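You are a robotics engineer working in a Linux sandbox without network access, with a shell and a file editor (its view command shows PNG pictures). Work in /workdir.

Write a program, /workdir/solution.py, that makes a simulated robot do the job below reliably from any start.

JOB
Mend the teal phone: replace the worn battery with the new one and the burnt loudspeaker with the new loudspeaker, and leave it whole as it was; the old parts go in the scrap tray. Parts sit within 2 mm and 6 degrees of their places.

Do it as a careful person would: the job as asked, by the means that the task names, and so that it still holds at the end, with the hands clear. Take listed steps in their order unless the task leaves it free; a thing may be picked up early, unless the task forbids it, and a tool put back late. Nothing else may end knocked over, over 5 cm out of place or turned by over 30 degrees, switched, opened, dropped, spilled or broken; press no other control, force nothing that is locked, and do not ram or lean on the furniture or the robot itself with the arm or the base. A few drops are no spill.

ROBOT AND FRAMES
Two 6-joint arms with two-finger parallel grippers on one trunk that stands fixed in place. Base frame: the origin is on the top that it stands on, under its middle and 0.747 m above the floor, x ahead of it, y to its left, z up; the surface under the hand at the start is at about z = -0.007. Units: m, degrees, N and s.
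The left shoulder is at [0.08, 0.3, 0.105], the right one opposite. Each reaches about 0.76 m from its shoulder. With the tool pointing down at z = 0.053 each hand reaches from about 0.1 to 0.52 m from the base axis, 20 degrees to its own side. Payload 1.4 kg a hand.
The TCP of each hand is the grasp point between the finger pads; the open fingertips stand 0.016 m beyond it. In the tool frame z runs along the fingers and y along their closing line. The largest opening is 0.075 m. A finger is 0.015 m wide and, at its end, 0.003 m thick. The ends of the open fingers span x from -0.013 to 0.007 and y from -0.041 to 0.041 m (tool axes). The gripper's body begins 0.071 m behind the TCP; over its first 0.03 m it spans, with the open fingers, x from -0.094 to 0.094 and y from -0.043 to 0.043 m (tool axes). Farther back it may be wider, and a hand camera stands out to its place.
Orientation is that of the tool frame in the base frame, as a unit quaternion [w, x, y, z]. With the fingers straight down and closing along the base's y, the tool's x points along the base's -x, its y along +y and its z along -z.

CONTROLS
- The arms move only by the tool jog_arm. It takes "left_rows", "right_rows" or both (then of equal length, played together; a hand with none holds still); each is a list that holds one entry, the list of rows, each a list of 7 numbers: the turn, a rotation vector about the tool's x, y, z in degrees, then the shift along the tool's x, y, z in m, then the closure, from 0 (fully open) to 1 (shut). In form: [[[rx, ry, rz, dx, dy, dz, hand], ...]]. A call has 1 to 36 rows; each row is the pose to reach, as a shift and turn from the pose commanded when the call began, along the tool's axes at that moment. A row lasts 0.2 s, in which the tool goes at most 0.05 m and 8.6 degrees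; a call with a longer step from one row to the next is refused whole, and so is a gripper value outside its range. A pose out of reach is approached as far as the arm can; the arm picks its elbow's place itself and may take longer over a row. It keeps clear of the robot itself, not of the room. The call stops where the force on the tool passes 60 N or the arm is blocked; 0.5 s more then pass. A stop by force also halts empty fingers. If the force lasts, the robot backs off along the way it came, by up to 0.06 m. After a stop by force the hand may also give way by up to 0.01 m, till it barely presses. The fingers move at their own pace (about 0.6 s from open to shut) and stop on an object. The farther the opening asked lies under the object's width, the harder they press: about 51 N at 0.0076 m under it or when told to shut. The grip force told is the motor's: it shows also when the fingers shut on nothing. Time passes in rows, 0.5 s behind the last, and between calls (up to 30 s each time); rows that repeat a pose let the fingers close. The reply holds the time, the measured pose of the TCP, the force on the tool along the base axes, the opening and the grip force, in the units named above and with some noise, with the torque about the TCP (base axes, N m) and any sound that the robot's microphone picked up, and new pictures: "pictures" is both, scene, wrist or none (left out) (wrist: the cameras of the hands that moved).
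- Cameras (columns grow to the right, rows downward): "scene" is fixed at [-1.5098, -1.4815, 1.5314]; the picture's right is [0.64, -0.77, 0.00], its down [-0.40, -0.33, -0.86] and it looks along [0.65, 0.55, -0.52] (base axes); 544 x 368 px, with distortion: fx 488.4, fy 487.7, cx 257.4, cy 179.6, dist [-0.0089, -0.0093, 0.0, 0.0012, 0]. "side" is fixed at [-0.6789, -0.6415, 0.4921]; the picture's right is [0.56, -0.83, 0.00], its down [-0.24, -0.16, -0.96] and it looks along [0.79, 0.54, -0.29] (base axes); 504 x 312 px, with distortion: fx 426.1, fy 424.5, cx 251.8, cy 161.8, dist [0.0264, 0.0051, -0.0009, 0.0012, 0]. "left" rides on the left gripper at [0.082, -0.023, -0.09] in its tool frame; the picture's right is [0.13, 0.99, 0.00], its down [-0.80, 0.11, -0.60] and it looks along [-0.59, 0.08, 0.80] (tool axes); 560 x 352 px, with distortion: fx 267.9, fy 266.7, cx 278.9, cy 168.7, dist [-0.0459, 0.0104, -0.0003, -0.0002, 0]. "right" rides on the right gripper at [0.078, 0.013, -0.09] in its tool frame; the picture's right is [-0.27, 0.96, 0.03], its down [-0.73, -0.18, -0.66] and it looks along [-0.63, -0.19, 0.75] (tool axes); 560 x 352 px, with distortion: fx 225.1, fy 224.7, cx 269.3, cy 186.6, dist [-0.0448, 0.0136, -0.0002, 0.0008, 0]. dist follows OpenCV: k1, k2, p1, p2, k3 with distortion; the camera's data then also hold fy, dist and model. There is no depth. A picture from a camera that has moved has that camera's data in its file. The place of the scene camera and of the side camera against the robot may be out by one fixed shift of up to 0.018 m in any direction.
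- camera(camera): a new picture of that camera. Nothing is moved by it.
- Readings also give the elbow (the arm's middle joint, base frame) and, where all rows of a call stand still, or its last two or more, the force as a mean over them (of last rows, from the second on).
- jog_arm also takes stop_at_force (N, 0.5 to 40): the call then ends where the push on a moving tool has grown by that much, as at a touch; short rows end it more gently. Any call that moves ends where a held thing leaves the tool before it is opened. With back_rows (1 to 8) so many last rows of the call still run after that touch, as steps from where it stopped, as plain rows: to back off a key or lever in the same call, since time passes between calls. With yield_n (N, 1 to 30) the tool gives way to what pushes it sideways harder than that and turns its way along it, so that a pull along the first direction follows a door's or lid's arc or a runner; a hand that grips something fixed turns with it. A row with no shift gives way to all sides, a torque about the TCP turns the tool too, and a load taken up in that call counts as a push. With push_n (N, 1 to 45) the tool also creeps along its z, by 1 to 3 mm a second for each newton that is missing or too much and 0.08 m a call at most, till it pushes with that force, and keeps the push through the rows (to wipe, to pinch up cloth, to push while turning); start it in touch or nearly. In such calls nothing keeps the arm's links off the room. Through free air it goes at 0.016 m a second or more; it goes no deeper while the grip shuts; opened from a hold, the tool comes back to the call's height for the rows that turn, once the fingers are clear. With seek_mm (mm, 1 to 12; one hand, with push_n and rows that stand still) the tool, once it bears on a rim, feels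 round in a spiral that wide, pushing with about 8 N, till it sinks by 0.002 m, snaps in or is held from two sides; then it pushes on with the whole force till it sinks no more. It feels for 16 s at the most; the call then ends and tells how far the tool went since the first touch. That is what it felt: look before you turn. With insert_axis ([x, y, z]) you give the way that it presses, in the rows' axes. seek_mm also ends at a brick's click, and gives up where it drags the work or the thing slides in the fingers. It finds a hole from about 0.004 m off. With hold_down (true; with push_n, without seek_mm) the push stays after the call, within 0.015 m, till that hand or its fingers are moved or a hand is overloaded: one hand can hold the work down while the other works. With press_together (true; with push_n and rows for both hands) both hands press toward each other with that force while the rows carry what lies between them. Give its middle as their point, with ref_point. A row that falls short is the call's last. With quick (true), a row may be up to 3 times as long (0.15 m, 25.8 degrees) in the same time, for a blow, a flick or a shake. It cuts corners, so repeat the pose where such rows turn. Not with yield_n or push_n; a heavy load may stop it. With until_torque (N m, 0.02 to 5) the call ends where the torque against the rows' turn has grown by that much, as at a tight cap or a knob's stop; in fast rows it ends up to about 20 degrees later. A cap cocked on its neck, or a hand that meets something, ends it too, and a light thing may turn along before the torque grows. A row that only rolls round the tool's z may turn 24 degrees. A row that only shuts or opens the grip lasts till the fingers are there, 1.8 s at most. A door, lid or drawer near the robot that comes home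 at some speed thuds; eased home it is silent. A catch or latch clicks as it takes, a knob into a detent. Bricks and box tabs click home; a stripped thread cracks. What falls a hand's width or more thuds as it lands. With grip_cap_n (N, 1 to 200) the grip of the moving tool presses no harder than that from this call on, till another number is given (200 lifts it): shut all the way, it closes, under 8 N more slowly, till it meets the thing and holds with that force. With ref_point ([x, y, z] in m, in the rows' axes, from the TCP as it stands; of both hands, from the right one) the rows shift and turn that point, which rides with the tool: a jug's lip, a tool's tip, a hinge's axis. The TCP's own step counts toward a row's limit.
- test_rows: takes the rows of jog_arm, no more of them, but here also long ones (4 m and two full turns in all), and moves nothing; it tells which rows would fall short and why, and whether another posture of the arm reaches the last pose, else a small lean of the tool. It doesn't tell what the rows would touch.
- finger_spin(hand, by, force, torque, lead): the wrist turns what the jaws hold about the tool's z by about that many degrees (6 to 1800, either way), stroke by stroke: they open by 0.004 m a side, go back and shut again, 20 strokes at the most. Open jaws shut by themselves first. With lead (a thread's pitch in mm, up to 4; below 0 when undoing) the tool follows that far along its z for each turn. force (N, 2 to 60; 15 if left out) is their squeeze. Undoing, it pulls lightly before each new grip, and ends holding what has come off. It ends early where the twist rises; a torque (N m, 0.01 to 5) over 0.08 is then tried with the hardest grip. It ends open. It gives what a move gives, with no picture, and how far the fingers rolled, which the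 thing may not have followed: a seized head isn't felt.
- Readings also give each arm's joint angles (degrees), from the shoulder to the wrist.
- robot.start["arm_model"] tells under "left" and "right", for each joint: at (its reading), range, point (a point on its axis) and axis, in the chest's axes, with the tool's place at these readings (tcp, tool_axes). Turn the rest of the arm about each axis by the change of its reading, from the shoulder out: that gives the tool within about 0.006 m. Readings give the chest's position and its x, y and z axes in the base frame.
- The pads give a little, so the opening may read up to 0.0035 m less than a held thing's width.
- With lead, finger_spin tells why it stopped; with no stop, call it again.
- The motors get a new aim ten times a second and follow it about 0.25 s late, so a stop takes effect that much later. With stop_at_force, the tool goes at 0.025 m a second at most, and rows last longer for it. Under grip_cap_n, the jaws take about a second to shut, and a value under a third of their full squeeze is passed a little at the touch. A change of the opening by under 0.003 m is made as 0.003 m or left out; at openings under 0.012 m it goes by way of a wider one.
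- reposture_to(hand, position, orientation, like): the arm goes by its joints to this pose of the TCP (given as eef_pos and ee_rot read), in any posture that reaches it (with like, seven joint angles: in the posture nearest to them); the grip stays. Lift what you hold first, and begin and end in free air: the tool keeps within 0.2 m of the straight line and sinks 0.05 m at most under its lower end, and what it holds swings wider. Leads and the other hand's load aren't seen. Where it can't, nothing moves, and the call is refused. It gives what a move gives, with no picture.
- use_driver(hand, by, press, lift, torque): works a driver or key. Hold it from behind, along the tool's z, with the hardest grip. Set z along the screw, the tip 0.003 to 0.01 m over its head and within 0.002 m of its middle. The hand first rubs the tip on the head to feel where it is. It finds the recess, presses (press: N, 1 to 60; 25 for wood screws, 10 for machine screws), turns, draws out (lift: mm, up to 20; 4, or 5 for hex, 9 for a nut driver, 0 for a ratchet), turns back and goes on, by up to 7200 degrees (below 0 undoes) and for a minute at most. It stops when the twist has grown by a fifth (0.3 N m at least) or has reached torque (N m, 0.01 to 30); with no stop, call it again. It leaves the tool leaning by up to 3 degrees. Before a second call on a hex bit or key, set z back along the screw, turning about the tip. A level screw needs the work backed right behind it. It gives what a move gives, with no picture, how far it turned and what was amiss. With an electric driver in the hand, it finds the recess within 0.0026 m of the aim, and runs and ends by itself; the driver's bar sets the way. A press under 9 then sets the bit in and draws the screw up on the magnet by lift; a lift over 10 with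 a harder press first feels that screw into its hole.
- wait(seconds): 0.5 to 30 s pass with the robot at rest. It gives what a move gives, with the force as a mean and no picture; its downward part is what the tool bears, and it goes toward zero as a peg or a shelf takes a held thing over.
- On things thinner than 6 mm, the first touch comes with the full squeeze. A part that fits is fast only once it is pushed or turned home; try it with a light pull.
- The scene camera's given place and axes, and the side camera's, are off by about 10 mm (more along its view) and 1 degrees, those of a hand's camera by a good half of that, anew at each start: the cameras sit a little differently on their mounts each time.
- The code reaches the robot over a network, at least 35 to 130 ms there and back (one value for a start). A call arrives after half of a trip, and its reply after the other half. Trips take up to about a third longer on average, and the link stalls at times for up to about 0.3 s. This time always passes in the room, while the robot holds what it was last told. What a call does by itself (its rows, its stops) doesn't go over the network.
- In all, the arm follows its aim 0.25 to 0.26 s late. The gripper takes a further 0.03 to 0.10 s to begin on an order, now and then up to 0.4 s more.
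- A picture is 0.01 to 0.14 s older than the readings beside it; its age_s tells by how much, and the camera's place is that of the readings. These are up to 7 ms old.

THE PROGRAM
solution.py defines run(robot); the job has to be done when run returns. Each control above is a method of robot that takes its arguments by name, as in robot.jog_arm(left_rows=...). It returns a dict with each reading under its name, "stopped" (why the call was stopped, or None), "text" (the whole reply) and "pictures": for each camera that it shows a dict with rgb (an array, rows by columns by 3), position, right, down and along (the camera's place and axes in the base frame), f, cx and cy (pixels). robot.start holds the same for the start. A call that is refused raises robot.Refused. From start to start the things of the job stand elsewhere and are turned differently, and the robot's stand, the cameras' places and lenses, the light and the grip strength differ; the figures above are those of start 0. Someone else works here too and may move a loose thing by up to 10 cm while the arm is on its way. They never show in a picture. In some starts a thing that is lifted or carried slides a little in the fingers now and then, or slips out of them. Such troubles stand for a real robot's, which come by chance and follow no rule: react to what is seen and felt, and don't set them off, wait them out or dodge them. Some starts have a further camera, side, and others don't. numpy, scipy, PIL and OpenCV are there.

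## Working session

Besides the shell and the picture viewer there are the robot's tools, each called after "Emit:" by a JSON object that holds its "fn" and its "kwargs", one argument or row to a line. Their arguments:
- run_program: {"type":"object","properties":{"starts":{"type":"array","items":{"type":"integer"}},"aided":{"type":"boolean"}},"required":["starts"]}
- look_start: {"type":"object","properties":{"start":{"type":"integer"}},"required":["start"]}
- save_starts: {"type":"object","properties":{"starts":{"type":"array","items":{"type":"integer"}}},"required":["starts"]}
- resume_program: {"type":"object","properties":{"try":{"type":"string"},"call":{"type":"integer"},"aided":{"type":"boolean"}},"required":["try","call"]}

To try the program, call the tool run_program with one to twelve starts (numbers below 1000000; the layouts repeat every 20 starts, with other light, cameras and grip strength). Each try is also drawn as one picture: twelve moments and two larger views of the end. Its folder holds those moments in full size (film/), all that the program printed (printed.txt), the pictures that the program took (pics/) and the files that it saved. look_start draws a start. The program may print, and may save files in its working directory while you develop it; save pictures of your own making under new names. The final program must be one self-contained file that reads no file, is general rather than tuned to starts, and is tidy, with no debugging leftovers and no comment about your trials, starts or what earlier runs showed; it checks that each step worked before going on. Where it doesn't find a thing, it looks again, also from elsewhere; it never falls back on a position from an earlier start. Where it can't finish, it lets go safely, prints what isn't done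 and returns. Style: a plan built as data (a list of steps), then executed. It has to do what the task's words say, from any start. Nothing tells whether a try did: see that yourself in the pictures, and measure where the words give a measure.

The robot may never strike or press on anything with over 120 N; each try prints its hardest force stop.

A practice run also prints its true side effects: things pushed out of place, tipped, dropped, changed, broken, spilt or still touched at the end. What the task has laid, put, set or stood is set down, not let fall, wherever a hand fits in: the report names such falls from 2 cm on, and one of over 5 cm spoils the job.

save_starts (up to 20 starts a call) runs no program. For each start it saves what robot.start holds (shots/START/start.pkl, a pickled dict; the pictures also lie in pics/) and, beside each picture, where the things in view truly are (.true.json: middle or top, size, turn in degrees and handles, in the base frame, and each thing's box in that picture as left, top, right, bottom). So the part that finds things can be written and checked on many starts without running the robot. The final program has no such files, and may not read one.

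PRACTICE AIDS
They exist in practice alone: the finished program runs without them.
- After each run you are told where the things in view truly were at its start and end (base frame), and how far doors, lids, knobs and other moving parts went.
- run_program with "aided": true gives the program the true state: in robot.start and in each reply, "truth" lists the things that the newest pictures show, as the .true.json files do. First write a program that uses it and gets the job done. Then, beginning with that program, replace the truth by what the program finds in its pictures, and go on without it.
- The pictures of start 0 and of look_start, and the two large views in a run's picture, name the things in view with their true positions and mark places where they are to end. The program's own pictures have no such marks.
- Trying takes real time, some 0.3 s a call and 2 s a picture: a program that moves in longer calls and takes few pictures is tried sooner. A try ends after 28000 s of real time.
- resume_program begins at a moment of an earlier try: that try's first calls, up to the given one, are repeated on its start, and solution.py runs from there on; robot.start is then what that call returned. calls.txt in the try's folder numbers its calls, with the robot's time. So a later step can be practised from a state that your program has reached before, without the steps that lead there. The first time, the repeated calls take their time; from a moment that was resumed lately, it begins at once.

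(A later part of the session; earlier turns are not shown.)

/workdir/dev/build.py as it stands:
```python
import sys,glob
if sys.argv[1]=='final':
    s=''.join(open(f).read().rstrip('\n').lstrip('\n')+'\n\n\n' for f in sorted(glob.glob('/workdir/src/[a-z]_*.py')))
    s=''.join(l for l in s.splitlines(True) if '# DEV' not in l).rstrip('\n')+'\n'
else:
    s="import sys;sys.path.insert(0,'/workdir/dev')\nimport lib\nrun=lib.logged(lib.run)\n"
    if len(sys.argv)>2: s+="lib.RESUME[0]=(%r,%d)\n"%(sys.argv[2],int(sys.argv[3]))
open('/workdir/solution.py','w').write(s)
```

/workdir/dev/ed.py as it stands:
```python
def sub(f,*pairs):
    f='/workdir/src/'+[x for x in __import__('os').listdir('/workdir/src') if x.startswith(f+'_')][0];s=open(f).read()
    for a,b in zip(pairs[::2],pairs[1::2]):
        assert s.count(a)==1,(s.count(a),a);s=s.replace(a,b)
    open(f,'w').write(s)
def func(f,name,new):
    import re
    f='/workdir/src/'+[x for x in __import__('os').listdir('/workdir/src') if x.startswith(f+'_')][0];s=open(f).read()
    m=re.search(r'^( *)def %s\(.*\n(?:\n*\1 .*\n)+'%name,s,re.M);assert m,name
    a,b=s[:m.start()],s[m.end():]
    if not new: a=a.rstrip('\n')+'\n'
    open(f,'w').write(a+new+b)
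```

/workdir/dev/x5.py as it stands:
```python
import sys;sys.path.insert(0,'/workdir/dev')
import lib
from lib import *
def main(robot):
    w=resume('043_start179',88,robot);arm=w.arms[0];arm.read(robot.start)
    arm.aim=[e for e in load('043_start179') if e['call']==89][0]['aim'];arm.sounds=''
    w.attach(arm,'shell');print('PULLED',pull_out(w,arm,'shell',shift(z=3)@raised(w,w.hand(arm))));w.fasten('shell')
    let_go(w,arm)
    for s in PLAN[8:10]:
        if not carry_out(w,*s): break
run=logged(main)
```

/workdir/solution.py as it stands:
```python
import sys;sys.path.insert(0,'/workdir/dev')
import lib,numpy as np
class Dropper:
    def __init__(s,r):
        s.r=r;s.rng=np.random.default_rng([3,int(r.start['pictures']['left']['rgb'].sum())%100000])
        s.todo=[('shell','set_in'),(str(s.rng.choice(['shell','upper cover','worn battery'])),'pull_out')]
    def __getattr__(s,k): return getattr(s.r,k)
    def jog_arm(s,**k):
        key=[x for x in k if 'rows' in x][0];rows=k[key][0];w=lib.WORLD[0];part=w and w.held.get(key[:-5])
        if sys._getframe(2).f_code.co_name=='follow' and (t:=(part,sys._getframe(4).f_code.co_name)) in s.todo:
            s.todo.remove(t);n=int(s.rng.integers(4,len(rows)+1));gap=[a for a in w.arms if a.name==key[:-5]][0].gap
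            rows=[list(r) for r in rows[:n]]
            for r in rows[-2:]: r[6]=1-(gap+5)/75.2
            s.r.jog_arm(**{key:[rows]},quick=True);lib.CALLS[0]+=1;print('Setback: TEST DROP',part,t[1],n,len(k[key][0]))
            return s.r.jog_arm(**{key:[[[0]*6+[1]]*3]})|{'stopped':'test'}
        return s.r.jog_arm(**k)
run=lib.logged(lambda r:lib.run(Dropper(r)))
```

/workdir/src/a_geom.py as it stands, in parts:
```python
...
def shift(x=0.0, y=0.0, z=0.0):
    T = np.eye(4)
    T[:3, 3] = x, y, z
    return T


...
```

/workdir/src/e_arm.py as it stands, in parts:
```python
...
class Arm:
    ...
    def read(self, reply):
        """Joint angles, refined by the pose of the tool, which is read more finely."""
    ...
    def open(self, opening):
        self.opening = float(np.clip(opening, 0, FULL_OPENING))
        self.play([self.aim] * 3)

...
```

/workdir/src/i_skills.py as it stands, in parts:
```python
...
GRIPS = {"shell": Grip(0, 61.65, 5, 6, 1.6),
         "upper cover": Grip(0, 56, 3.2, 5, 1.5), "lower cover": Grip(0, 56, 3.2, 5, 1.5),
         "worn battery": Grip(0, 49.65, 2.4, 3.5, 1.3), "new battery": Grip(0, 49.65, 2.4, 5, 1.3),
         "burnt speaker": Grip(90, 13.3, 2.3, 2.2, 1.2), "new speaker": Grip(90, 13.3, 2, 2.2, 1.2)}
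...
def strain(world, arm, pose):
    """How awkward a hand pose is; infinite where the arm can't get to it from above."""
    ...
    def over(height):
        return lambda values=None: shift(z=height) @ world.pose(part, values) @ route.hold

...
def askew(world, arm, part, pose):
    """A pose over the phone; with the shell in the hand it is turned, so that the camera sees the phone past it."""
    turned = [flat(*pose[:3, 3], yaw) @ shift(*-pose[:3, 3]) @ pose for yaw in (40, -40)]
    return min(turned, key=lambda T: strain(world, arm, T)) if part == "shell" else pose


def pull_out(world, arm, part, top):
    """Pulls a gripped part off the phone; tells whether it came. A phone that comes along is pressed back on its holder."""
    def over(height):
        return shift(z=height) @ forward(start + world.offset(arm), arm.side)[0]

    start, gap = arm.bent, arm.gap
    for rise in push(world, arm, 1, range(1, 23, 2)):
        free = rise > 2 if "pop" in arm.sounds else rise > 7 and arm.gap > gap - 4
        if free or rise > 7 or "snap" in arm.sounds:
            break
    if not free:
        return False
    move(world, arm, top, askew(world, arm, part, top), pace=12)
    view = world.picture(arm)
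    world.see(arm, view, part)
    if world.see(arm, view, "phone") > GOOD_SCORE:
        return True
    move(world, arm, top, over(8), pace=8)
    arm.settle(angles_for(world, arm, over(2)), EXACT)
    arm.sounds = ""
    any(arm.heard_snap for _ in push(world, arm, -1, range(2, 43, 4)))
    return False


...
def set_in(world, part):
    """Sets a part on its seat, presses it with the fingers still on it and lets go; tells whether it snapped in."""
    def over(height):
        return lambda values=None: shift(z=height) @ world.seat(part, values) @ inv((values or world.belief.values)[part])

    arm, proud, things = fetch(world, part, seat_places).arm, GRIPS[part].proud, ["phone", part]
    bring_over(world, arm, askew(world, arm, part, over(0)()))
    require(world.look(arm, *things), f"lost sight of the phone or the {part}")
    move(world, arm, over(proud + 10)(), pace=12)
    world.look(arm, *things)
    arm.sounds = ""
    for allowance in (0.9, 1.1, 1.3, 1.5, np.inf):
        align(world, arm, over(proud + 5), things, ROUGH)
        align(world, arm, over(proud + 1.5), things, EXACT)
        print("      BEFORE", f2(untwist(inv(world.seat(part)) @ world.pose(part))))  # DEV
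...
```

```bash
cd /workdir; grep -n "GOOD_SCORE" src/*.py; for d in runs/055_start19*; do echo $d; grep -n -A8 "pop" $d/trace.txt | grep -i "phone" | head -3 | cut -c1-170; done; echo; grep -n -A8 "pop" runs/054_start179/trace.txt | head -30| cut -c1-170; head -30 runs/054_start179/trace.txt | cut -c1-170
```

```text
src/f_world.py:4:FAIR_SCORE, GOOD_SCORE, SURE_SCORE = 0.32, 0.42, 0.58
src/f_world.py:173:        if found.score > GOOD_SCORE:
src/f_world.py:175:        return found.score > GOOD_SCORE
src/f_world.py:219:        return self.best_match(arm, view, thing, [suppose(place) for place in places], GOOD_SCORE, 1, 0)
src/i_skills.py:181:    if world.see(arm, view, "phone") > GOOD_SCORE:
runs/055_start192
309-      fit phone          -0.30   0.33  -0.05   0.11   0.01  -0.06  -0.01 score 0.74 share 0.35
374-      fit phone           0.34  -0.64   0.21  -0.15  -0.03  -0.01  -0.03 score 0.70 share 0.81
468-      fit phone           0.37  -0.27   0.01   0.02  -0.07  -0.03  -0.05 score 0.69 share 0.59
runs/055_start193
319-      fit phone           0.13  -0.18  -0.08  -0.04  -0.08   0.04  -0.06 score 0.74 share 0.34
371-      fit phone           0.59  -0.49   0.29   0.13   0.02  -0.09   0.05 score 0.71 share 0.82
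424-      fit phone           0.45  -0.39   0.26   0.01  -0.05   0.02   0.09 score 0.71 share 0.51
runs/055_start194
229-      fit phone           0.58   1.03   0.30   0.09   0.06   0.17   0.09 score 0.73 share 0.24
290-      fit phone           0.03   0.08   0.04   0.06  -0.13  -0.07   0.04 score 0.76 share 0.28
365-      fit phone          -0.43  -0.18   0.01   0.00   0.05   0.09   0.06 score 0.73 share 0.79
runs/055_start195
runs/055_start196
192-      fit phone           0.30   0.26   0.54   0.09   0.02  -0.01   0.14 score 0.65 share 0.24
257-      fit phone          -0.16  -0.16  -0.04  -0.13  -0.09  -0.04  -0.09 score 0.72 share 0.25
351-      fit phone          -0.02  -0.34   0.19   0.01   0.09   0.04   0.09 score 0.72 share 0.78
runs/055_start197
218-      fit phone          -0.14   0.23   0.22   0.00   0.02   0.13   0.07 score 0.70 share 0.27
435-      fit phone          -0.02   0.22   0.01   0.12  -0.01   0.08  -0.05 score 0.75 share 0.78
507-      fit phone          -0.05  -0.10   0.09   0.04   0.13   0.06   0.01 score 0.70 share 0.37

9:   #93 play l n9 t159 p 354.5 14.7 46.9 | dq -0.0 1.8 0.4 -0.8 1.0 -0.0 | F 0.5 -0.7 -2.8 | gap 61.2 {'heard': 'pop'}
10:      PUSH 9   1.90  -4.51  16.60  -1.68  -0.73   0.01 pop
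11-   #94 play l n10 t162 p 350.2 19.5 49.6 | dq -0.1 1.2 -0.1 0.5 0.0 -0.3 | F 1.3 -0.5 -0.3 | gap 61.2 
12-   #95 picture left
13-      fit shell           0.01   0.05   0.31   0.55  -0.15  -0.08   0.08 score 0.77 share 0.82
14-      fit phone           0.04  -0.47  -0.45  -0.05   0.09  -0.07  -0.08 score 0.49 share 0.23
15-      fit phone          -0.77  -0.78  -1.03   0.81  -0.81  -0.24   0.05 score 0.47 share 0.24
16-PULLED True
17-   #96 play l n3 t164 p 350.3 19.8 49.4 | dq 0.0 0.3 0.1 0.0 0.1 -0.0 | F -0.6 -0.7 -1.6 | gap 61.2 
18-   #97 play l n3 t165 p 350.2 19.7 49.4 | dq 0.0 0.3 0.1 0.0 0.1 -0.0 | F -0.5 -0.1 -0.9 | gap 66.1 
   #89 play l n9 t150 p 352.9 19.3 30.4 | dq -0.0 0.6 1.2 -1.1 0.2 0.0 | F 0.2 -0.9 -5.2 | gap 61.2 
      PUSH 1   0.08   0.22   0.07  -0.06   0.00   0.08 
   #90 play l n9 t152 p 352.4 19.0 30.7 | dq 0.1 1.2 1.4 -1.3 0.6 0.0 | F 0.9 1.3 -6.7 | gap 61.2 
      PUSH 3  -0.45  -0.03   0.28  -0.03   0.07   0.04 
   #91 play l n9 t155 p 352.2 18.9 30.8 | dq 0.0 1.7 1.7 -1.6 0.8 0.0 | F -0.4 2.4 -8.9 | gap 61.2 
      PUSH 5  -0.69  -0.13   0.46  -0.14   0.21   0.06 
   #92 play l n9 t157 p 352.4 19.2 31.1 | dq -0.1 2.3 2.0 -1.9 1.1 -0.1 | F -1.8 3.2 -11.0 | gap 61.2 
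      PUSH 7  -0.49   0.15   0.71  -0.23   0.26   0.05 
   #93 play l n9 t159 p 354.5 14.7 46.9 | dq -0.0 1.8 0.4 -0.8 1.0 -0.0 | F 0.5 -0.7 -2.8 | gap 61.2 {'heard': 'pop'}
      PUSH 9   1.90  -4.51  16.60  -1.68  -0.73   0.01 pop
   #94 play l n10 t162 p 350.2 19.5 49.6 | dq -0.1 1.2 -0.1 0.5 0.0 -0.3 | F 1.3 -0.5 -0.3 | gap 61.2 
   #95 picture left
      fit shell           0.01   0.05   0.31   0.55  -0.15  -0.08   0.08 score 0.77 share 0.82
      fit phone           0.04  -0.47  -0.45  -0.05   0.09  -0.07  -0.08 score 0.49 share 0.23
      fit phone          -0.77  -0.78  -1.03   0.81  -0.81  -0.24   0.05 score 0.47 share 0.24
PULLED True
   #96 play l n3 t164 p 350.3 19.8 49.4 | dq 0.0 0.3 0.1 0.0 0.1 -0.0 | F -0.6 -0.7 -1.6 | gap 61.2 
   #97 play l n3 t165 p 350.2 19.7 49.4 | dq 0.0 0.3 0.1 0.0 0.1 -0.0 | F -0.5 -0.1 -0.9 | gap 66.1 
   #98 play l n5 t167 p 351.8 19.4 51.5 | dq -0.1 0.3 -0.0 -0.2 0.0 -0.0 | F 0.5 -0.3 0.2 | gap 66.1 
STEP set_aside ['shell'] call 98 cpu 1
   #99 play l n10 t169 p 353.9 17.6 55.2 | dq -0.2 -0.3 0.2 -0.4 -0.1 0.1 | F -2.3 2.1 -0.3 | gap 74.9 
   #100 picture left
      fit phone          -0.08  -0.37   0.58  -0.01  -0.14  -0.12   0.11 score 0.26 share 0.97
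      fit phone          -0.28  -0.53   0.76   0.13  -0.34  -0.20   0.02 score 0.27 share 0.97
Setback: the phone isn't where it was
STEP set_aside ['shell'] call 100 cpu 2
   #101 play l n3 t171 p 354.8 17.9 55.1 | dq -0.1 0.3 0.2 -0.2 -0.0 0.0 | F 0.5 -0.4 0.1 | gap 74.9 
   #102 play l n5 t173 p 354.2 17.4 55.1 | dq 0.1 0.3 0.1 0.0 0.1 0.1 | F 0.0 0.1 -0.7 | gap 74.9 
   #103 play r n3 t174 p 180.9 -413.3 97.1 | dq -0.1 0.2 0.2 -0.0 0.1 0.0 | F 0.1 -0.8 0.2 | gap 74.9 
   #104 play r n5 t175 p 181.0 -413.4 97.1 | dq -0.0 0.3 0.1 0.0 0.0 -0.0 | F 0.3 0.0 -0.1 | gap 74.9 
```

```bash
cd /workdir; for d in runs/052_start1*; do echo $d; grep -n -A8 "pop" $d/trace.txt | grep -i "phone" | head -5 | cut -c1-60 | tr -s ' ' | tr '\n' '|'; echo; done
```

```text
runs/052_start179
192- fit phone -0.36 -0.19 -0.51 0.14 -0.|243- fit phone -0.09 0.01 -0.48 0.10 0.|310- fit phone -1.30 0.45 -0.59 -0.07 0.|363- fit phone -1.37 1.22 -0.35 -0.05 0.|428- fit phone -0.04 -0.26 -0.01 -0.11 0.|
runs/052_start180
175- fit phone 0.43 0.90 -0.22 0.10 0.|226- fit phone -0.98 -0.62 -0.34 0.10 0.|270- fit phone -0.27 0.16 -0.09 0.01 0.|277- fit phone 0.07 0.68 -0.33 0.24 0.|350- fit phone -0.93 -0.31 -0.69 -0.20 -0.|
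runs/052_start181
183- fit phone 0.29 -0.13 -0.20 0.08 -0.|251- fit phone -1.11 0.54 -0.51 -0.14 -0.|306- fit phone -0.38 -0.09 -0.40 -0.09 -0.|369- fit phone -1.34 0.36 -0.52 -0.10 0.|422- fit phone 1.18 -1.38 0.19 -0.15 -0.|
runs/052_start182
187- fit phone 0.73 0.37 -0.36 0.05 -0.|242- fit phone -0.40 -0.06 -0.27 0.13 -0.|314- fit phone 0.58 0.65 -0.06 0.12 0.|393- fit phone -0.47 -0.29 -0.33 -0.05 0.|454- fit phone 0.72 -0.22 0.20 -0.08 -0.|
runs/052_start183
181- fit phone 0.02 0.61 -0.54 0.22 0.|226- fit phone -0.51 0.12 -0.29 0.26 0.|271- fit phone -0.29 0.60 0.05 -0.08 0.|328- fit phone 0.03 -0.07 0.04 0.02 0.|335- fit phone 0.62 -0.54 -0.37 -0.07 0.|
runs/052_start184
217- fit phone 0.37 -0.51 -0.00 0.00 -0.|283- fit phone -0.03 0.08 -0.21 0.06 -0.|338- fit phone 0.18 -0.15 0.02 -0.07 0.|432- fit phone 0.16 -0.33 -0.73 -0.10 0.|481- fit phone 0.43 0.06 0.26 -0.02 -0.|
runs/052_start185
181- fit phone -0.12 -0.15 -0.23 0.05 0.|232- fit phone -0.06 0.43 -0.25 0.14 -0.|287- fit phone -0.28 0.06 -0.30 0.23 0.|366- fit phone 0.08 -0.82 -0.56 -0.15 0.|426- fit phone 1.19 -0.54 0.26 -0.03 -0.|
runs/052_start186
182- fit phone -0.15 -0.48 -0.08 -0.03 -0.|239- fit phone -0.12 -0.69 -0.45 -0.22 -0.|316- fit phone -0.91 0.09 -0.31 0.14 0.|362- fit phone 0.32 -0.23 -0.07 0.05 0.|397- fit phone -0.20 0.04 0.11 0.04 0.|
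runs/052_start187
220- fit phone -0.00 -0.34 -0.25 0.13 -0.|269- fit phone -0.31 -0.31 -0.20 0.13 -0.|324- fit phone -0.28 -0.42 -0.09 0.15 0.|419- fit phone 0.29 -0.38 -0.45 0.02 0.|492- fit phone 0.59 -0.34 0.01 -0.06 0.|
runs/052_start188
183- fit phone -0.14 0.24 0.37 -0.15 0.|230- fit phone -0.89 -0.36 -0.26 0.12 0.|283- fit phone 0.02 0.32 0.36 -0.07 0.|373- fit phone -2.18 0.49 -0.43 -0.12 0.|428- fit phone 0.13 0.54 0.16 0.04 0.|
runs/052_start189
192- fit phone -0.10 0.57 -0.59 0.12 0.|265- fit phone -0.14 -0.15 -0.36 -0.13 -0.|320- fit phone 0.24 -0.53 0.42 0.14 0.|367- fit phone -0.04 -0.05 0.27 0.08 0.|414- fit phone 0.67 -0.83 0.07 -0.12 0.|
runs/052_start191
190- fit phone 0.57 1.17 -0.30 0.24 0.|245- fit phone -0.03 1.50 -0.39 0.32 0.|295- fit phone -0.07 0.45 -0.19 0.29 -0.|370- fit phone -1.38 -0.14 -0.46 -0.09 0.|425- fit phone 1.25 -0.62 0.19 -0.10 0.|
```

```bash
cd /workdir/dev; python3 - <<'E'
from ed import *
func('i','askew','''def beside(world, arm, part, pose):
    """A pose over the phone; with the shell in the hand it lies to one side, so that the camera sees the phone."""
    sides = [pose @ shift(y=side * GRIPS[part].width / 2) for side in (1, -1)]
    return min(sides, key=lambda T: strain(world, arm, T)) if part == "shell" else pose
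''')
sub('i','askew(world, arm, part, top)','beside(world, arm, part, top)','askew(world, arm, part, over(0)())','beside(world, arm, part, over(0)())')
E
grep -n -B2 -A6 "def beside" ../src/i_skills.py; grep -n "askew\|beside" ../src/*.py; cp x5.py ../solution.py
```

```text
158-
159-
160:def beside(world, arm, part, pose):
161-    """A pose over the phone; with the shell in the hand it lies to one side, so that the camera sees the phone."""
162-    sides = [pose @ shift(y=side * GRIPS[part].width / 2) for side in (1, -1)]
163-    return min(sides, key=lambda T: strain(world, arm, T)) if part == "shell" else pose
164-
165-
166-def pull_out(world, arm, part, top):
../src/i_skills.py:5:# The hand's turn against the part, the width between the fingers, how deep they go, the room beside each of them,
../src/i_skills.py:160:def beside(world, arm, part, pose):
../src/i_skills.py:178:    move(world, arm, top, beside(world, arm, part, top), pace=12)
../src/i_skills.py:298:    bring_over(world, arm, beside(world, arm, part, over(0)()))
```

Emit:
{"fn": "resume_program", "kwargs": {
  "try": "043_start179",
  "call": 89
}}

```text
start 179: the program ran to its end; ended at 281 s after 78 calls; force stops 0; side effects: none; picture: runs/056_start179/film.png
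truly, at the start (base frame, m): phone frame middle [0.35, 0.015, 0.026], turned -81.0 degrees; battery middle [0.182, 0.124, 0.007], turned -88.0 degrees; loudspeaker middle [0.199, 0.067, 0.007], turned 96.0 degrees; back shell middle [0.35, 0.015, 0.03], turned -81.0 degrees; scrap top [0.422, -0.255, -0.003], turned -83.0 degrees; scrap tray middle [0.422, -0.255, 0.005], turned -83.0 degrees; leaflet middle [0.577, 0.12, 0.122], turned -79.0 degrees; shell carton middle [0.512, 0.532, 0.084], turned -101.0 degrees; shell carton middle [0.516, 0.536, 0.047], turned -96.0 degrees; shell carton middle [0.52, 0.54, 0.011], turned -103.0 degrees; parts rest middle [0.189, 0.104, -0.001], turned -79.0 degrees; air duster can middle [0.745, -0.479, 0.078], turned -116.0 degrees
truly, at the end (base frame, m): phone frame middle [0.35, 0.015, 0.026], turned -81.0 degrees; battery middle [0.182, 0.124, 0.007], turned -88.0 degrees; loudspeaker middle [0.199, 0.067, 0.007], turned 96.0 degrees; large board cover middle [0.284, 0.365, -0.004], turned -47.0 degrees; narrow bottom cover middle [0.298, 0.006, 0.03], turned -81.0 degrees; back shell middle [0.308, 0.244, -0.003], turned -92.0 degrees; worn battery middle [0.343, 0.013, 0.029], turned -81.0 degrees; scrap top [0.422, -0.255, -0.003], turned -83.0 degrees; shell carton middle [0.512, 0.532, 0.084], turned -101.0 degrees; shell carton middle [0.516, 0.536, 0.047], turned -96.0 degrees; parts rest middle [0.189, 0.104, -0.001], turned -79.0 degrees; shell carton middle [0.52, 0.54, 0.011], turned -103.0 degrees; scrap tray middle [0.422, -0.255, 0.005], turned -83.0 degrees; leaflet middle [0.577, 0.12, 0.122], turned -79.0 degrees
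```

```bash
cd /workdir/dev; grep -E "PULLED|Setback|STEP" ../runs/056_start179/trace.txt; python3 build.py final; cd ..; wc solution.py; sed -n 1,520p solution.py
```

```text
PULLED False
STEP set_aside ['shell'] call 110 cpu 1
STEP set_aside ['upper cover'] call 138 cpu 3
 1628  9470 75293 solution.py
"""Mends the teal phone: a new battery and a new loudspeaker go in, the old ones to the scrap tray.

Lengths are in millimetres and angles in degrees. The hand cameras are compared with drawings of the
things; one Kalman filter keeps the things' poses, their scale and the errors of arms and cameras.
"""
from collections import namedtuple
from contextlib import suppress
from copy import deepcopy
from functools import lru_cache
from itertools import product

import cv2
import numpy as np
from numpy.linalg import inv, norm
from scipy.spatial.transform import Rotation

# ---------------------------------------------------------------------------------------- geometry


def shift(x=0.0, y=0.0, z=0.0):
    T = np.eye(4)
    T[:3, 3] = x, y, z
    return T


def turn(axis, angle):
    i, j = {"x": (1, 2), "y": (2, 0), "z": (0, 1)}[axis]
    T = np.eye(4)
    T[i, i] = T[j, j] = np.cos(np.radians(angle))
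    T[j, i] = np.sin(np.radians(angle))
    T[i, j] = -T[j, i]
    return T


def zoom(percent):
    return np.diag([1 + percent / 100] * 3 + [1])


def twist(v):
    """Pose from a shift and a rotation vector."""
    T = shift(*v[:3])
    T[:3, :3] = cv2.Rodrigues(np.radians(np.asarray(v[3:6], float)))[0]
    return T


def untwist(T):
    return np.r_[T[:3, 3], Rotation.from_matrix(T[:3, :3]).as_rotvec(degrees=True)]


def apply(T, points):
    return np.asarray(points) @ T[:3, :3].T + T[:3, 3]


def heading(T):
    return np.degrees(np.arctan2(T[1, 0], T[0, 0]))


def lean(T):
    return np.degrees(np.arccos(np.clip(T[2, 2], -1, 1)))


def flat(x, y, z, yaw):
    return shift(x, y, z) @ turn("z", yaw)


def slope(f, n):
    """Jacobian of f at the zero vector of length n."""
    here = f(np.zeros(n))
    return np.stack([(f(d * 1e-3) - here) * 1e3 for d in np.eye(n)], -1)


# -------------------------------------------------------------------------------------- kinematics

TIP = 16.3
TCP_TO_HAND = shift(z=TIP) @ turn("y", 180)
JOINT_LOW = np.array([-140, -70, 8, -85, 10, -112])
JOINT_HIGH = np.array([140, 85, 165, 84.5, 170, 112])


def forward(q, side):
    """Hand frame (at the fingertips, z up the fingers, x away from the camera) and its Jacobian."""
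    chain = [((60, 300 * side, 105), "z", -side, q[0]), ((20, 0, 0), "y", 1, q[1]),
             ((0, 0, 264), "y", 1, q[2]), ((-60, 0, 245), "y", 1, q[3]),
             ((0, 0, 73.6), "x", -side, q[4] - 90), ((0, 0, 0), "z", -side, q[5])]
    T, axes, origins = np.eye(4), [], []
    for link, axis, sign, angle in chain:
        T = T @ shift(*link) @ turn(axis, sign * angle)
        axes.append(sign * T[:3, "xyz".index(axis)])
        origins.append(T[:3, 3])
    T = T @ shift(44, 0, 166.7) @ TCP_TO_HAND
    return T, np.vstack([np.radians(np.cross(axes, T[:3, 3] - origins)).T, np.transpose(axes)])


def pose_error(goal, T):
    return np.r_[goal[:3, 3] - T[:3, 3], untwist(goal @ inv(T))[3:]]


def inverse(goal, side, q=None):
    """Joint angles for a hand pose, NaN where there are none."""
    if q is None:
        bearing = np.degrees(np.arctan2(goal[1, 3] - 300 * side, goal[0, 3] - 60))
        q = [-side * bearing, 25, 80, 75, 90, side * ((heading(goal) - bearing + 180) % 360 - 180)]
    q = np.array(q, float)
    for _ in range(20):
        T, J = forward(q, side)
        step = np.linalg.solve(J, pose_error(goal, T))
        q += step * min(1, 20 / (abs(step).max() + 1e-9))
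        if abs(step).max() < 1e-2:
            return q
    return np.full(6, np.nan)


# ---------------------------------------------------------------------------- drawings of the things

Face = namedtuple("Face", "points colour weight")

# Rounded slabs, back to front: x, y, length, width, corner radius, top, thickness, colour, edge weight.
SLABS = {
    "holder": [
        (0, 0, 163.3, 96, 7.4, -33.9, 6, (88, 93, 91), 1),
        (-70.9, 0, 4.4, 39.4, 0.1, -33.9, 0, (66, 70, 69), 0.3)],
    "frame": [
        (0, 0, 131, 61.3, 8.3, -8.2, 1.5, (38, 44, 44), 1),
        (0, 0, 127, 57.5, 6.5, -6.2, 2, (48, 53, 52), 0),
        (10.5, 0, 8.5, 34.5, 0.1, -6.2, 0, (28, 31, 31), 0.7),
        (-24.2, 0, 8.5, 34.5, 0.1, -6.2, 0, (28, 31, 31), 0.7),
        (-52.55, 13.25, 16.15, 21.6, 2, -5.05, 1.1, (49, 83, 55), 1),
        (-56.95, 5.9, 6.65, 8.1, 0.2, -3.3, 1.7, (100, 110, 106), 1),
        (-52, 17.5, 8, 8, 4, -3.3, 1.7, (85, 92, 85), 1),
        (37.75, 16.85, 15.45, 14.3, 1.4, -5.5, 0.7, (32, 52, 38), 1),
        (44.5, -7.25, 29.55, 33.1, 1.4, -5.1, 1.1, (42, 70, 44), 1),
        (37.75, 16.45, 11.5, 10.55, 0.2, -3.7, 1.4, (91, 101, 94), 1),
        (54.15, -12.6, 6.55, 10.3, 0.2, -3.8, 1.3, (30, 34, 32), 1),
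        (42.55, -8.65, 13.4, 19.15, 0.2, -3.5, 1.6, (120, 76, 44), 1),
        (53.5, 16.35, 9.45, 9.45, 0.4, -3.6, 2.6, (85, 94, 88), 1),
        (53.7, 16.45, 8.4, 8.4, 4.2, -3.6, 0, (22, 26, 27), 1)],
    "shell": [
        (0, 0, 131, 61.45, 8.3, 0, 8.2, (30, 92, 88), 1),
        (54.35, 16.6, 15.6, 15.4, 4.7, 0, 0, (28, 32, 31), 1),
        (56.5, 3, 4, 4, 2, 0, 0, (110, 120, 100), 1),
        (-42.8, 0, 2.4, 15.3, 0.1, 0, 0, (45, 105, 100), 0.3)],
    "upper cover": [
        (0, 27.4, 28, 1, 0.2, -1, 4, (30, 37, 42), 0),
        (0, -27.4, 28, 1, 0.2, -1, 4, (30, 37, 42), 0),
        (0, 0, 38.5, 55.85, 3, 0, 0.9, (36, 43, 48), 1),
        (11.55, 16.45, 9.1, 9.1, 4.55, 0, 0, (58, 64, 66), 0.5),
        (11.55, 16.45, 7.1, 7.1, 3.55, 0, 0, (12, 13, 14), 1),
        (-7.6, 17.65, 6.8, 6.8, 0.1, 0, 0, (105, 116, 113), 1),
        (-7.6, 17.65, 4.4, 4.4, 0.1, 0, 0, (65, 72, 70), 0),
        (8.2, -18.4, 6.8, 6.8, 0.1, 0, 0, (105, 116, 113), 1),
        (8.2, -18.4, 4.4, 4.4, 0.1, 0, 0, (65, 72, 70), 0)],
    "lower cover": [
        (0, 27.4, 10, 1, 0.2, -1, 4, (30, 37, 42), 0),
        (0, -27.4, 10, 1, 0.2, -1, 4, (30, 37, 42), 0),
        (0, 0, 19.9, 55.85, 3, 0, 0.9, (42, 50, 56), 1),
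        (0.2, 13.7, 3.6, 16, 0.1, 0, 0, (56, 64, 70), 0.3),
        (0, -11.8, 11.2, 19.3, 0.1, 0, 0, (18, 21, 22), 0.7)] + [
        (0, -3.9 - 2.17 * bar, 9, 0.8, 0.1, 0, 0, (85, 92, 92), 0.3) for bar in range(8)],
    "worn battery": [
        (0, 0, 63, 49.6, 1.1, 0, 3.8, (100, 110, 108), 1),
        (29.3, 0, 4.4, 48.8, 0.3, 0, 0, (115, 102, 25), 1),
        (-20.6, -14.2, 10.5, 10.5, 0.1, 0, 0, (60, 66, 66), 0.3)],
    "burnt speaker": [
        (0, 0, 13.45, 21.4, 1.6, 0, 4, (84, 68, 46), 1),
        (0, 1.5, 9.15, 13.45, 0.1, 0, 0, (55, 42, 29), 1),
        (0, 1.5, 5.85, 9.65, 0.1, 0, 0, (35, 38, 35), 1),
        (2.7, -8.35, 2.95, 1.95, 0.1, 0, 0, (129, 116, 65), 1),
        (-2.7, -8.35, 2.95, 1.95, 0.1, 0, 0, (129, 116, 65), 1)],
    "new battery": [
        (0, 0, 63, 49.6, 1.1, 0, 3.8, (37, 71, 115), 1),
        (29.1, 0, 4.3, 47.7, 0.1, 0, 0, (123, 98, 17), 1),
        (29.1, -11.6, 4.3, 8, 0.1, 0, 0, (97, 79, 37), 0.5),
        (-19.9, -14.1, 10.7, 10.7, 0.1, 0, 0, (100, 120, 142), 0.5)],
    "new speaker": [
        (0, 0, 13.45, 21.4, 1.6, 0, 4, (158, 156, 146), 1),
        (0, 1.5, 9.15, 13.45, 0.1, 0, 0, (77, 76, 72), 1),
        (0, 1.5, 5.85, 9.65, 0.1, 0, 0, (29, 29, 27), 1),
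        (2.7, -8.35, 2.95, 1.95, 0.1, 0, 0, (80, 68, 38), 1),
        (-2.7, -8.35, 2.95, 1.95, 0.1, 0, 0, (80, 68, 38), 1)],
}
PATCHES = {"upper cover": [
    ((115, 85, 65), [(3.7, -0.6), (0.2, 3), (-9.7, 1.9), (-12.7, -4.2), (-9.1, -10.3), (0, -10.9), (3.6, -7.3)])]}
SEATS = {"shell": (0, 0, 0), "upper cover": (42.5, 0, -1.25), "lower cover": (-52.6, 0, -1.25),
         "worn battery": (-6.8, 0, -2.5), "burnt speaker": (-52.6, -11.5, -2.2),
         "new battery": (-6.8, 0, -2.5), "new speaker": (-52.6, -11.5, -2.2)}
HEIGHT = {"phone": 40.5, "shell": 8.2, "upper cover": 5, "lower cover": 5, "worn battery": 3.8, "burnt speaker": 4,
          "new battery": 3.8, "new speaker": 4}
MAIN = {name: int(np.argmax([slab[2] * slab[3] for slab in slabs])) for name, slabs in SLABS.items()}
FINGER = np.array([[-6, 26, 80.4], [-6.01, 22.84, 65.4], [-6.17, 7.34, 28.68], [-5.94, 2.71, 1.6],
                   [-6.13, 0, 1.6], [6.25, -0.72, 3.17], [57.84, 2.87, 58.6], [80, 4, 82.4]])


def radius(name):
    return np.hypot(*SLABS[name][MAIN[name]][2:4]) / 2


def subdivide(corners, pitch):
    """A closed outline with no segment longer than pitch."""
    return np.vstack([np.linspace(a, b, int(norm(b - a) / pitch) + 1, endpoint=False)
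                      for a, b in zip(corners, np.roll(corners, -1, 0))])


def slab_faces(x, y, length, width, radius, top, thickness, colour, weight):
    corners = []
    for quarter, (sx, sy) in enumerate([(1, 1), (-1, 1), (-1, -1), (1, -1)]):
        for a in np.linspace(quarter, quarter + 1, 2 + int(1.5 * np.sqrt(radius))) * np.pi / 2:
            corners.append([x + sx * (length / 2 - radius + 1e-3) + radius * np.cos(a),
                            y + sy * (width / 2 - radius + 1e-3) + radius * np.sin(a), top])
    rim, colour = subdivide(np.array(corners), np.clip(max(length, width) / 16, 1.5, 4)), np.float32(colour)
    wall = [Face(np.vstack([rim, rim - [0, 0, thickness]]), 0.5 * colour, None)] if thickness else []
    return wall + [Face(rim, colour, weight)]


@lru_cache(None)
def drawing(name):
    return [face for slab in SLABS[name] for face in slab_faces(*slab)] + [
        Face(subdivide(np.pad(corners, [(0, 0), (0, 1)]), 2), np.float32(colour), 1) for colour, corners in PATCHES.get(name, [])]


def placed(faces, T):
    return [face._replace(points=apply(T, face.points)) for face in faces]


def finger_faces(gap):
    rim = subdivide(FINGER + [0, gap / 2, 0], 2.5)
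    front, colour = np.vstack([FINGER[:5], [-6, 0, FINGER[0, 2]]]) + [0, gap / 2, 0], np.float32((30, 35, 38))
    return [Face(points * [1, side, 1], colour, weight)
            for side in (1, -1) for points, weight in ((front, 0), (rim, 1.0 * (rim[:, 2] < 55)))]


# ------------------------------------------------------------------------------------------ vision

OPPONENT = np.float32([[0.3, 0.5, 0.2], [0.8, -0.8, 0], [-0.35, -0.35, 0.7]])
FINE = 4


def blur(image, sigma):
    return cv2.GaussianBlur(image, (0, 0), sigma)


def gradients(image, sigma):
    """Gradients of brightness and hue: rows by columns by direction by channel."""
    smooth = blur(image, sigma) @ OPPONENT.T
    return np.stack([cv2.Sobel(smooth, -1, 1, 0), cv2.Sobel(smooth, -1, 0, 1)], 2) * np.float32(sigma / 8)


def edge_features(image, sigma, level=None):
    """Edges, of length 1 where clear: by twice their angle, whichever side is brighter, and signed along each axis."""
    g = gradients(image, sigma)
    strength = np.sqrt((g * g).sum((2, 3), keepdims=True)) + 1e-6
    full = strength + (level or 1.5 * np.median(strength) + 0.01 * image.mean())
    gx, gy = np.moveaxis(g / full, 2, 0)
    return [np.dstack([(gx * gx - gy * gy).sum(2), 2 * (gx * gy).sum(2)]) * (full / strength)[..., 0], gx, gy]


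def sample(image, uv):
    return cv2.remap(image, uv.astype(np.float32), None, cv2.INTER_LINEAR, borderMode=cv2.BORDER_REPLICATE)


def nearest(image, uv):
    """Pixel values at uv, zero outside the picture."""
    padded = np.pad(image, [(1, 1), (1, 1)] + [(0, 0)] * (image.ndim - 2))
    at = np.clip(np.rint(uv) + 1, 0, [image.shape[1] + 1, image.shape[0] + 1]).astype(int)
    return padded[at[..., 1], at[..., 0]]


class View:
    """One picture of a hand camera."""

    def __init__(self, picture):
        self.image = picture["rgb"].astype(np.float32)
        self.size = np.array(self.image.shape[1::-1])
        self.focal = np.array([picture["f"], picture.get("fy", picture["f"])])
        self.centre = np.array([picture["cx"], picture["cy"]])
        self.distortion = picture.get("dist", [0] * 5)
        pixels = cv2.resize(self.image, None, fx=0.125, fy=0.125, interpolation=cv2.INTER_AREA).reshape(-1, 3)
        tint = pixels[:, 1:].max(1) - pixels[:, 0]
        self.mat = np.median(pixels[tint >= np.percentile(tint, 88)], 0)
        self.edge_maps = {}

    def project(self, points):
        xy = np.clip(points[..., :2] / np.maximum(points[..., 2:], 5), -2.5, 2.5)
        x, y = xy[..., 0], xy[..., 1]
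        r = np.minimum(x * x + y * y, 3)
        k1, k2, p1, p2, k3 = self.distortion
        radial = 1 + r * (k1 + r * (k2 + r * k3))
        return np.stack([x * radial + 2 * p1 * x * y + p2 * (r + 2 * x * x),
                         y * radial + 2 * p2 * x * y + p1 * (r + 2 * y * y)], -1) * self.focal + self.centre

    def shows(self, uv, margin=3):
        return ((uv > margin) & (uv < self.size - 1 - margin)).all(-1)

    def edges(self, sigma):
        if sigma not in self.edge_maps:
            self.edge_maps[sigma] = np.dstack(edge_features(self.image, sigma))
        return self.edge_maps[sigma]

    def colours_at(self, points, before):
        """The colours seen at points (camera axes), and whether they show past the faces before them."""
        hidden = np.zeros(self.image.shape[:2], np.uint8)
        for face in before:
            cv2.fillPoly(hidden, [np.int32(self.project(face.points))], 1)
        uv = self.project(points)
        shown = self.shows(uv) & (points[..., 2] > 20) & (nearest(cv2.dilate(hidden, np.ones((9, 9))), uv) == 0)
        return sample(self.image, uv), shown


class Sketch:
    """Faces (in camera axes, back to front) drawn as the camera would see them, around those sought."""

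    def __init__(self, view, behind, sought, before, margin):
        self.view, self.faces = view, behind + sought + before
        outlines = [view.project(face.points) for face in self.faces]
        own = range(len(behind), len(behind) + len(sought))
        extent = np.vstack([outlines[i] for i in own])
        self.corner = np.clip(extent.min(0) - margin, 0, view.size - 8).astype(int)
        width, height = np.clip(extent.max(0) + margin, self.corner + 8, view.size).astype(int) - self.corner
        self.labels = np.zeros((height * FINE, width * FINE), np.uint8)
        for i, (face, uv) in enumerate(zip(self.faces, outlines)):
            polygon = np.rint(((uv - self.corner + 0.5) * FINE - 0.5) * 16).astype(np.int32)
            cv2.fillPoly(self.labels, [cv2.convexHull(polygon) if face.weight is None else polygon], i + 1, shift=4)
        self.real = view.image[self.corner[1]:, self.corner[0]:][:height, :width]
        self.coarse = self.labels[FINE // 2::FINE, FINE // 2::FINE]
        palette = np.zeros((256, 1, 3), np.uint8)
        palette[0] = np.median(self.real[self.coarse == self.coarse.min()], 0)
        palette[1:len(self.faces) + 1, 0] = [face.colour for face in self.faces]
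        self.image = np.float32(cv2.resize(cv2.LUT(cv2.merge([self.labels] * 3), palette), (width, height),
                                           interpolation=cv2.INTER_AREA))
        self.collect_edges(own, outlines)

    def collect_edges(self, own, outlines):
        """Keeps the points of the sought outlines that nothing hides, with their normals in the picture."""
        rows = []
        for i in own:
            points, _, weight = self.faces[i]
            if weight is not None and np.any(weight):
                along = np.roll(outlines[i], -1, 0) - outlines[i]
                length = norm(along, axis=1) + 1e-9
                rows.append(np.c_[(points + np.roll(points, -1, 0)) / 2, along[:, 1] / length, -along[:, 0] / length,
                                  weight * np.minimum(length / 4, 1), np.full(len(points), i + 1)])
        rows = np.vstack(rows)
        uv = self.view.project(rows[:, :3])
        front, around = (nearest(cv2.dilate(self.coarse, np.ones((n, n))), uv - self.corner) for n in (3, 7))
        in_sight = self.view.shows(uv) & (around <= own[-1] + 1)
        keep = in_sight & (front == rows[:, 6]) & (rows[:, 5] > 0.1)
        self.points, self.normals, self.weights, self.uv = rows[keep, :3], rows[keep, 3:5], rows[keep, 5], uv[keep]
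        self.share = rows[in_sight, 5].sum() / rows[:, 5].sum()

    def agreement(self, moves, sigma):
        """How well the picture's edges match the drawn ones (at most 1) for each move of the edge points."""
        drawn = nearest(gradients(self.image, np.hypot(sigma, 0.8)), self.uv - self.corner).reshape(-1, 6)
        strength = norm(drawn, axis=1)
        (nx, ny), weights = self.normals.T, self.weights / (strength + 3)
        drawn = np.c_[strength * (nx * nx - ny * ny), strength * 2 * nx * ny, drawn] / 2
        seen = nearest(self.view.edges(sigma), self.uv + moves).reshape(len(moves), -1)
        return seen @ np.float32(drawn * weights[:, None]).ravel() / (weights @ strength + 1)

    def recoloured(self):
        """The drawing with each face in the shades that the picture has there."""
        image, covers = self.image.copy(), []
        for label in np.unique(self.coarse):
            left, top, w, h = cv2.boundingRect(cv2.dilate(np.uint8(self.coarse == label), np.ones((3, 3))))
            mask = np.uint8(self.labels[top * FINE:(top + h) * FINE, left * FINE:(left + w) * FINE] == label) * 240
            cover = cv2.resize(mask, (w, h), interpolation=cv2.INTER_AREA) / np.float32(240)
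            covers.append((np.s_[top:top + h, left:left + w], cv2.merge([cover] * 3)))
        for power in (3, 1, 1):
            rest = self.real - blur(image, 0.8)
            for box, cover in covers:
                trust = blur(cover, 0.8) ** power
                image[box] += cover * cv2.blur(rest[box] * trust, (15, 15)) / (cv2.blur(trust, (15, 15)) + 0.003)
        return blur(image, 0.8)

    def offsets(self, reach):
        """How far along its normal each edge lies from where it is drawn, and how sure that is."""
        def profile(image, uv, half):
            across = np.arange(-half, half + 0.1, 0.5)[:, None] * self.normals[:, None]
            values = sum(sample(image, (uv + k * self.normals[:, ::-1] * [1, -1])[:, None] + across) for k in (-1, 0, 1))
            return (values[:, 2:] - values[:, :-2]) / 3

        drawn = profile(self.recoloured(), self.uv - self.corner, 2.5)
        taper = np.hanning(drawn.shape[1] + 2)[1:-1]
        seen = np.lib.stride_tricks.sliding_window_view(profile(self.view.image, self.uv, 2.5 + reach), len(taper), 1)
        drawn = drawn.transpose(0, 2, 1)[:, None]
        energy = (drawn ** 2 * taper).sum((2, 3))
        match = (seen * drawn * taper).sum((2, 3)) / np.sqrt(energy * ((seen ** 2 * taper).sum((2, 3)) + 0.2 * energy) + 1e-6)
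        best, each = np.clip(match.argmax(1), 1, match.shape[1] - 2), np.arange(len(match))
        low, peak, high = (match[each, best + k] for k in (-1, 0, 1))
        offset = (best + np.clip(0.5 * (low - high) / np.minimum(low - 2 * peak + high, -1e-6), -1, 1)) / 2 - reach
        sure = np.clip(peak / 0.9, 0, 1) ** 4 * (peak >= np.maximum(low, high)) * energy[:, 0] / (energy[:, 0] + 100)
        return offset, sure * self.weights


Fit = namedtuple("Fit", "change covariance score share")


def fit(view, behind, faces, before, pose, scale, prior):
    """Finds the change of a thing's pose and scale, of covariance prior, that makes its faces match the picture."""
    def carry(change):
        return pose @ twist(change) @ zoom(scale + change[6])

    def draw(change, margin):
        sketch = Sketch(view, behind, placed(faces, carry(change)), before, margin)
        own = apply(inv(carry(change)), sketch.points)
        return sketch, slope(lambda d: view.project(apply(carry(change + d), own)), 7)

    change, root, limit = np.zeros(len(prior)), np.linalg.cholesky(prior), np.inf
    nothing = Fit(change, prior, 0.0, 0.0)
    while limit > 2:
        sketch, J = draw(change, 12)
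        if len(J) < 8:
            return nothing
        _, sizes, ways = np.linalg.svd(J.reshape(-1, len(change)) @ root / np.sqrt(len(J)), full_matrices=False)
        spans, step = np.minimum(3.5 * sizes, limit), 1.0
        while np.prod(2 * (spans // step) + 1) * len(J) > 1.5e6:
            step *= 1.26
        grid = np.stack(np.meshgrid(*[np.arange(-n, n + 1) * step / (size + 1e-9)
                                      for n, size in zip(spans // step, sizes)]), -1).reshape(-1, len(change))
        trials = grid @ ways @ root.T
        strain = (np.linalg.solve(root, (change + trials).T) ** 2).sum(0)
        scores = sketch.agreement(np.tensordot(trials, J, (1, 2)), max(1.0, round(0.7 * step, 1)))
        change, limit = change + trials[(scores - 0.004 * strain).argmax()], 1.5 * step
    stiffness = inv(prior)
    for reach in (3, 2, 1.5, 1.5):
        sketch, J = draw(change, 8)
        if len(J) < 8:
            return nothing
        offset, sure = sketch.offsets(reach)
        J, step = np.einsum("na,nak->nk", sketch.normals, J), np.zeros(len(change))
        for width in np.geomspace(reach, 0.5, 6):
            weighted = J.T * sure / (1 + ((offset - J @ step) / width) ** 2) / 0.5 ** 2
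            covariance = inv(weighted @ J + stiffness)
            step = covariance @ (weighted @ offset - stiffness @ change)
        change = change + step
    agreement = sketch.agreement((J @ step)[None, :, None] * sketch.normals, 1.0)[0]
    found = sure @ (abs(offset - J @ step) < 0.6) / (sketch.weights.sum() + 1)
    return Fit(change, covariance, (2 * agreement + found) / 3, sketch.share)


def bench_points(pitch, z):
    """A grid over the part of the bench that the arms work in: rows along y, columns along x."""
    x, y = np.meshgrid(np.arange(0, 600, pitch), np.arange(-620, 620, pitch))
    return np.float32(np.stack([x, y, np.full(x.shape, z)], -1))


@lru_cache(None)
def templates(name):
    """A drawing from above: millimetres per pixel, its main colour, and its edges for every ten degrees of turn."""
    length, width, main = *SLABS[name][MAIN[name]][2:4], np.float32(SLABS[name][MAIN[name]][7])
    pitch = max(np.hypot(length, width) / 36, 0.9)
    side, turned = 2 * int(np.hypot(length, width) / 2 / pitch) + 9, []
    for yaw in range(0, 360, 10):
        features = []
        for ground in (main + (60, 0, 60), main):
            plan = np.full((side * FINE, side * FINE, 3), ground, np.float32)
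            for face in placed(drawing(name), turn("z", yaw)):
                if face.weight is not None:
                    cv2.fillPoly(plan, [np.int32((face.points[:, :2] / pitch + side / 2) * FINE)], face.colour.tolist())
            features.append(edge_features(cv2.resize(plan, (side, side), interpolation=cv2.INTER_AREA), 1, 3))
        turned.append(features[0][:1] + features[1][1:])
    return pitch, main, turned


def likely_places(view, camera, name, z, before, allowed, count=3):
    """The level poses at height z at which a drawing best matches the picture as seen from above."""
    pitch, colour, turned = templates(name)
    points, half = bench_points(pitch, z), len(turned[0][0]) // 2
    image, shown = view.colours_at(apply(inv(camera), points), before)
    shown &= norm(points - camera[:3, 3], axis=-1) < min(400 * pitch, 600)
    left, top, width, height = cv2.boundingRect(np.uint8(shown))
    if min(width, height) < 8:
        return []
    points, image, shown = (a[top:top + height, left:left + width] for a in (points, image, shown))
    seen = [np.pad(feature * shown[..., None], [(half, half), (half, half), (0, 0)]) for feature in edge_features(image, 1, 3)]
    scores = np.array([sum(cv2.matchTemplate(a, b, cv2.TM_CCORR) for a, b in zip(seen, drawn)) for drawn in turned])
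    tint = np.log((image + 10) / (colour + 10)) @ OPPONENT.T
    alike = np.where(shown, np.exp(-((tint / [1.5, 0.4, 0.4]) ** 2).sum(2)), 0.5)
    best, places = scores.max(0) * blur(alike, half / 4) * allowed(points), []
    for _ in range(count):
        column, row = cv2.minMaxLoc(best)[3]
        places.append(flat(*points[row, column], 10 * scores[:, row, column].argmax()))
        cv2.circle(best, (column, row), half // 2, -1, -1)
    return places


# ------------------------------------------------------------------------------------------ belief


def difference(a, b):
    return untwist(inv(a) @ b) if a.ndim == 2 else b - a


class Belief:
    """Kalman filter over named vectors and poses; the error of a pose is a twist in its own axes."""

    def __init__(self):
        self.values, self.index, self.covariance = {}, {}, np.zeros((0, 0))

    def changed(self, change):
        values = dict(self.values)
        for name, index in self.index.items():
            if change[index].any():
                value = values[name]
                values[name] = value @ twist(change[index]) if value.ndim == 2 else value + change[index]
        return values

    def sensitivity(self, f):
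        return slope(lambda change: np.atleast_1d(f(self.changed(change))), len(self.covariance))

    def define(self, name, f, sigma):
        """Sets an entry to a function of all entries, give or take sigma."""
        value = f(self.values)
        if name not in self.index:
            self.values[name] = value
            self.index[name] = len(self.covariance) + np.arange(len(sigma))
            self.covariance = np.pad(self.covariance, (0, len(sigma)))
        index, step = self.index[name], np.eye(len(self.covariance))
        step[index] = self.sensitivity(lambda values: difference(value, f(values)))
        self.values[name], self.covariance = value, step @ self.covariance @ step.T
        self.loosen(name, sigma)
```

```bash
cd /workdir; awk '{print length}' solution.py | sort -n | tail -3; awk 'length>120' solution.py | wc -l; grep -nE "DEV|trace|LOG|f2\(|mark\(|state\(|resumed|open\(\"|open\('|pickle|truth|TODO" solution.py; grep -n "print(" solution.py; python3 - <<'E'
import ast,collections
s=open('/workdir/solution.py').read();t=ast.parse(s)
use=collections.Counter()
for n in ast.walk(t):
    if isinstance(n,ast.Name) and isinstance(n.ctx,ast.Load): use[n.id]+=1
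    if isinstance(n,ast.Attribute) and isinstance(n.ctx,ast.Load): use[n.attr]+=1
for n in ast.walk(t):
    if isinstance(n,(ast.FunctionDef,ast.ClassDef)) and not use[n.name]: print('unused',n.name)
    if isinstance(n,ast.Name) and isinstance(n.ctx,ast.Store) and not use[n.id] and n.id!='_': print('unused var',n.id,n.lineno)
    if isinstance(n,ast.Attribute) and isinstance(n.ctx,ast.Store) and not use[n.attr]: print('unused attr',n.attr,n.lineno)
E
```

```text
129
130
130
17
1607:            print("Setback:", trouble)
1626:        print("Not done:", step.__name__.replace("_", " "), *arguments)
1628:        print("The phone is mended.")
unused run
unused __init__
unused __init__
unused __init__
unused __init__
unused __init__
unused __init__
```

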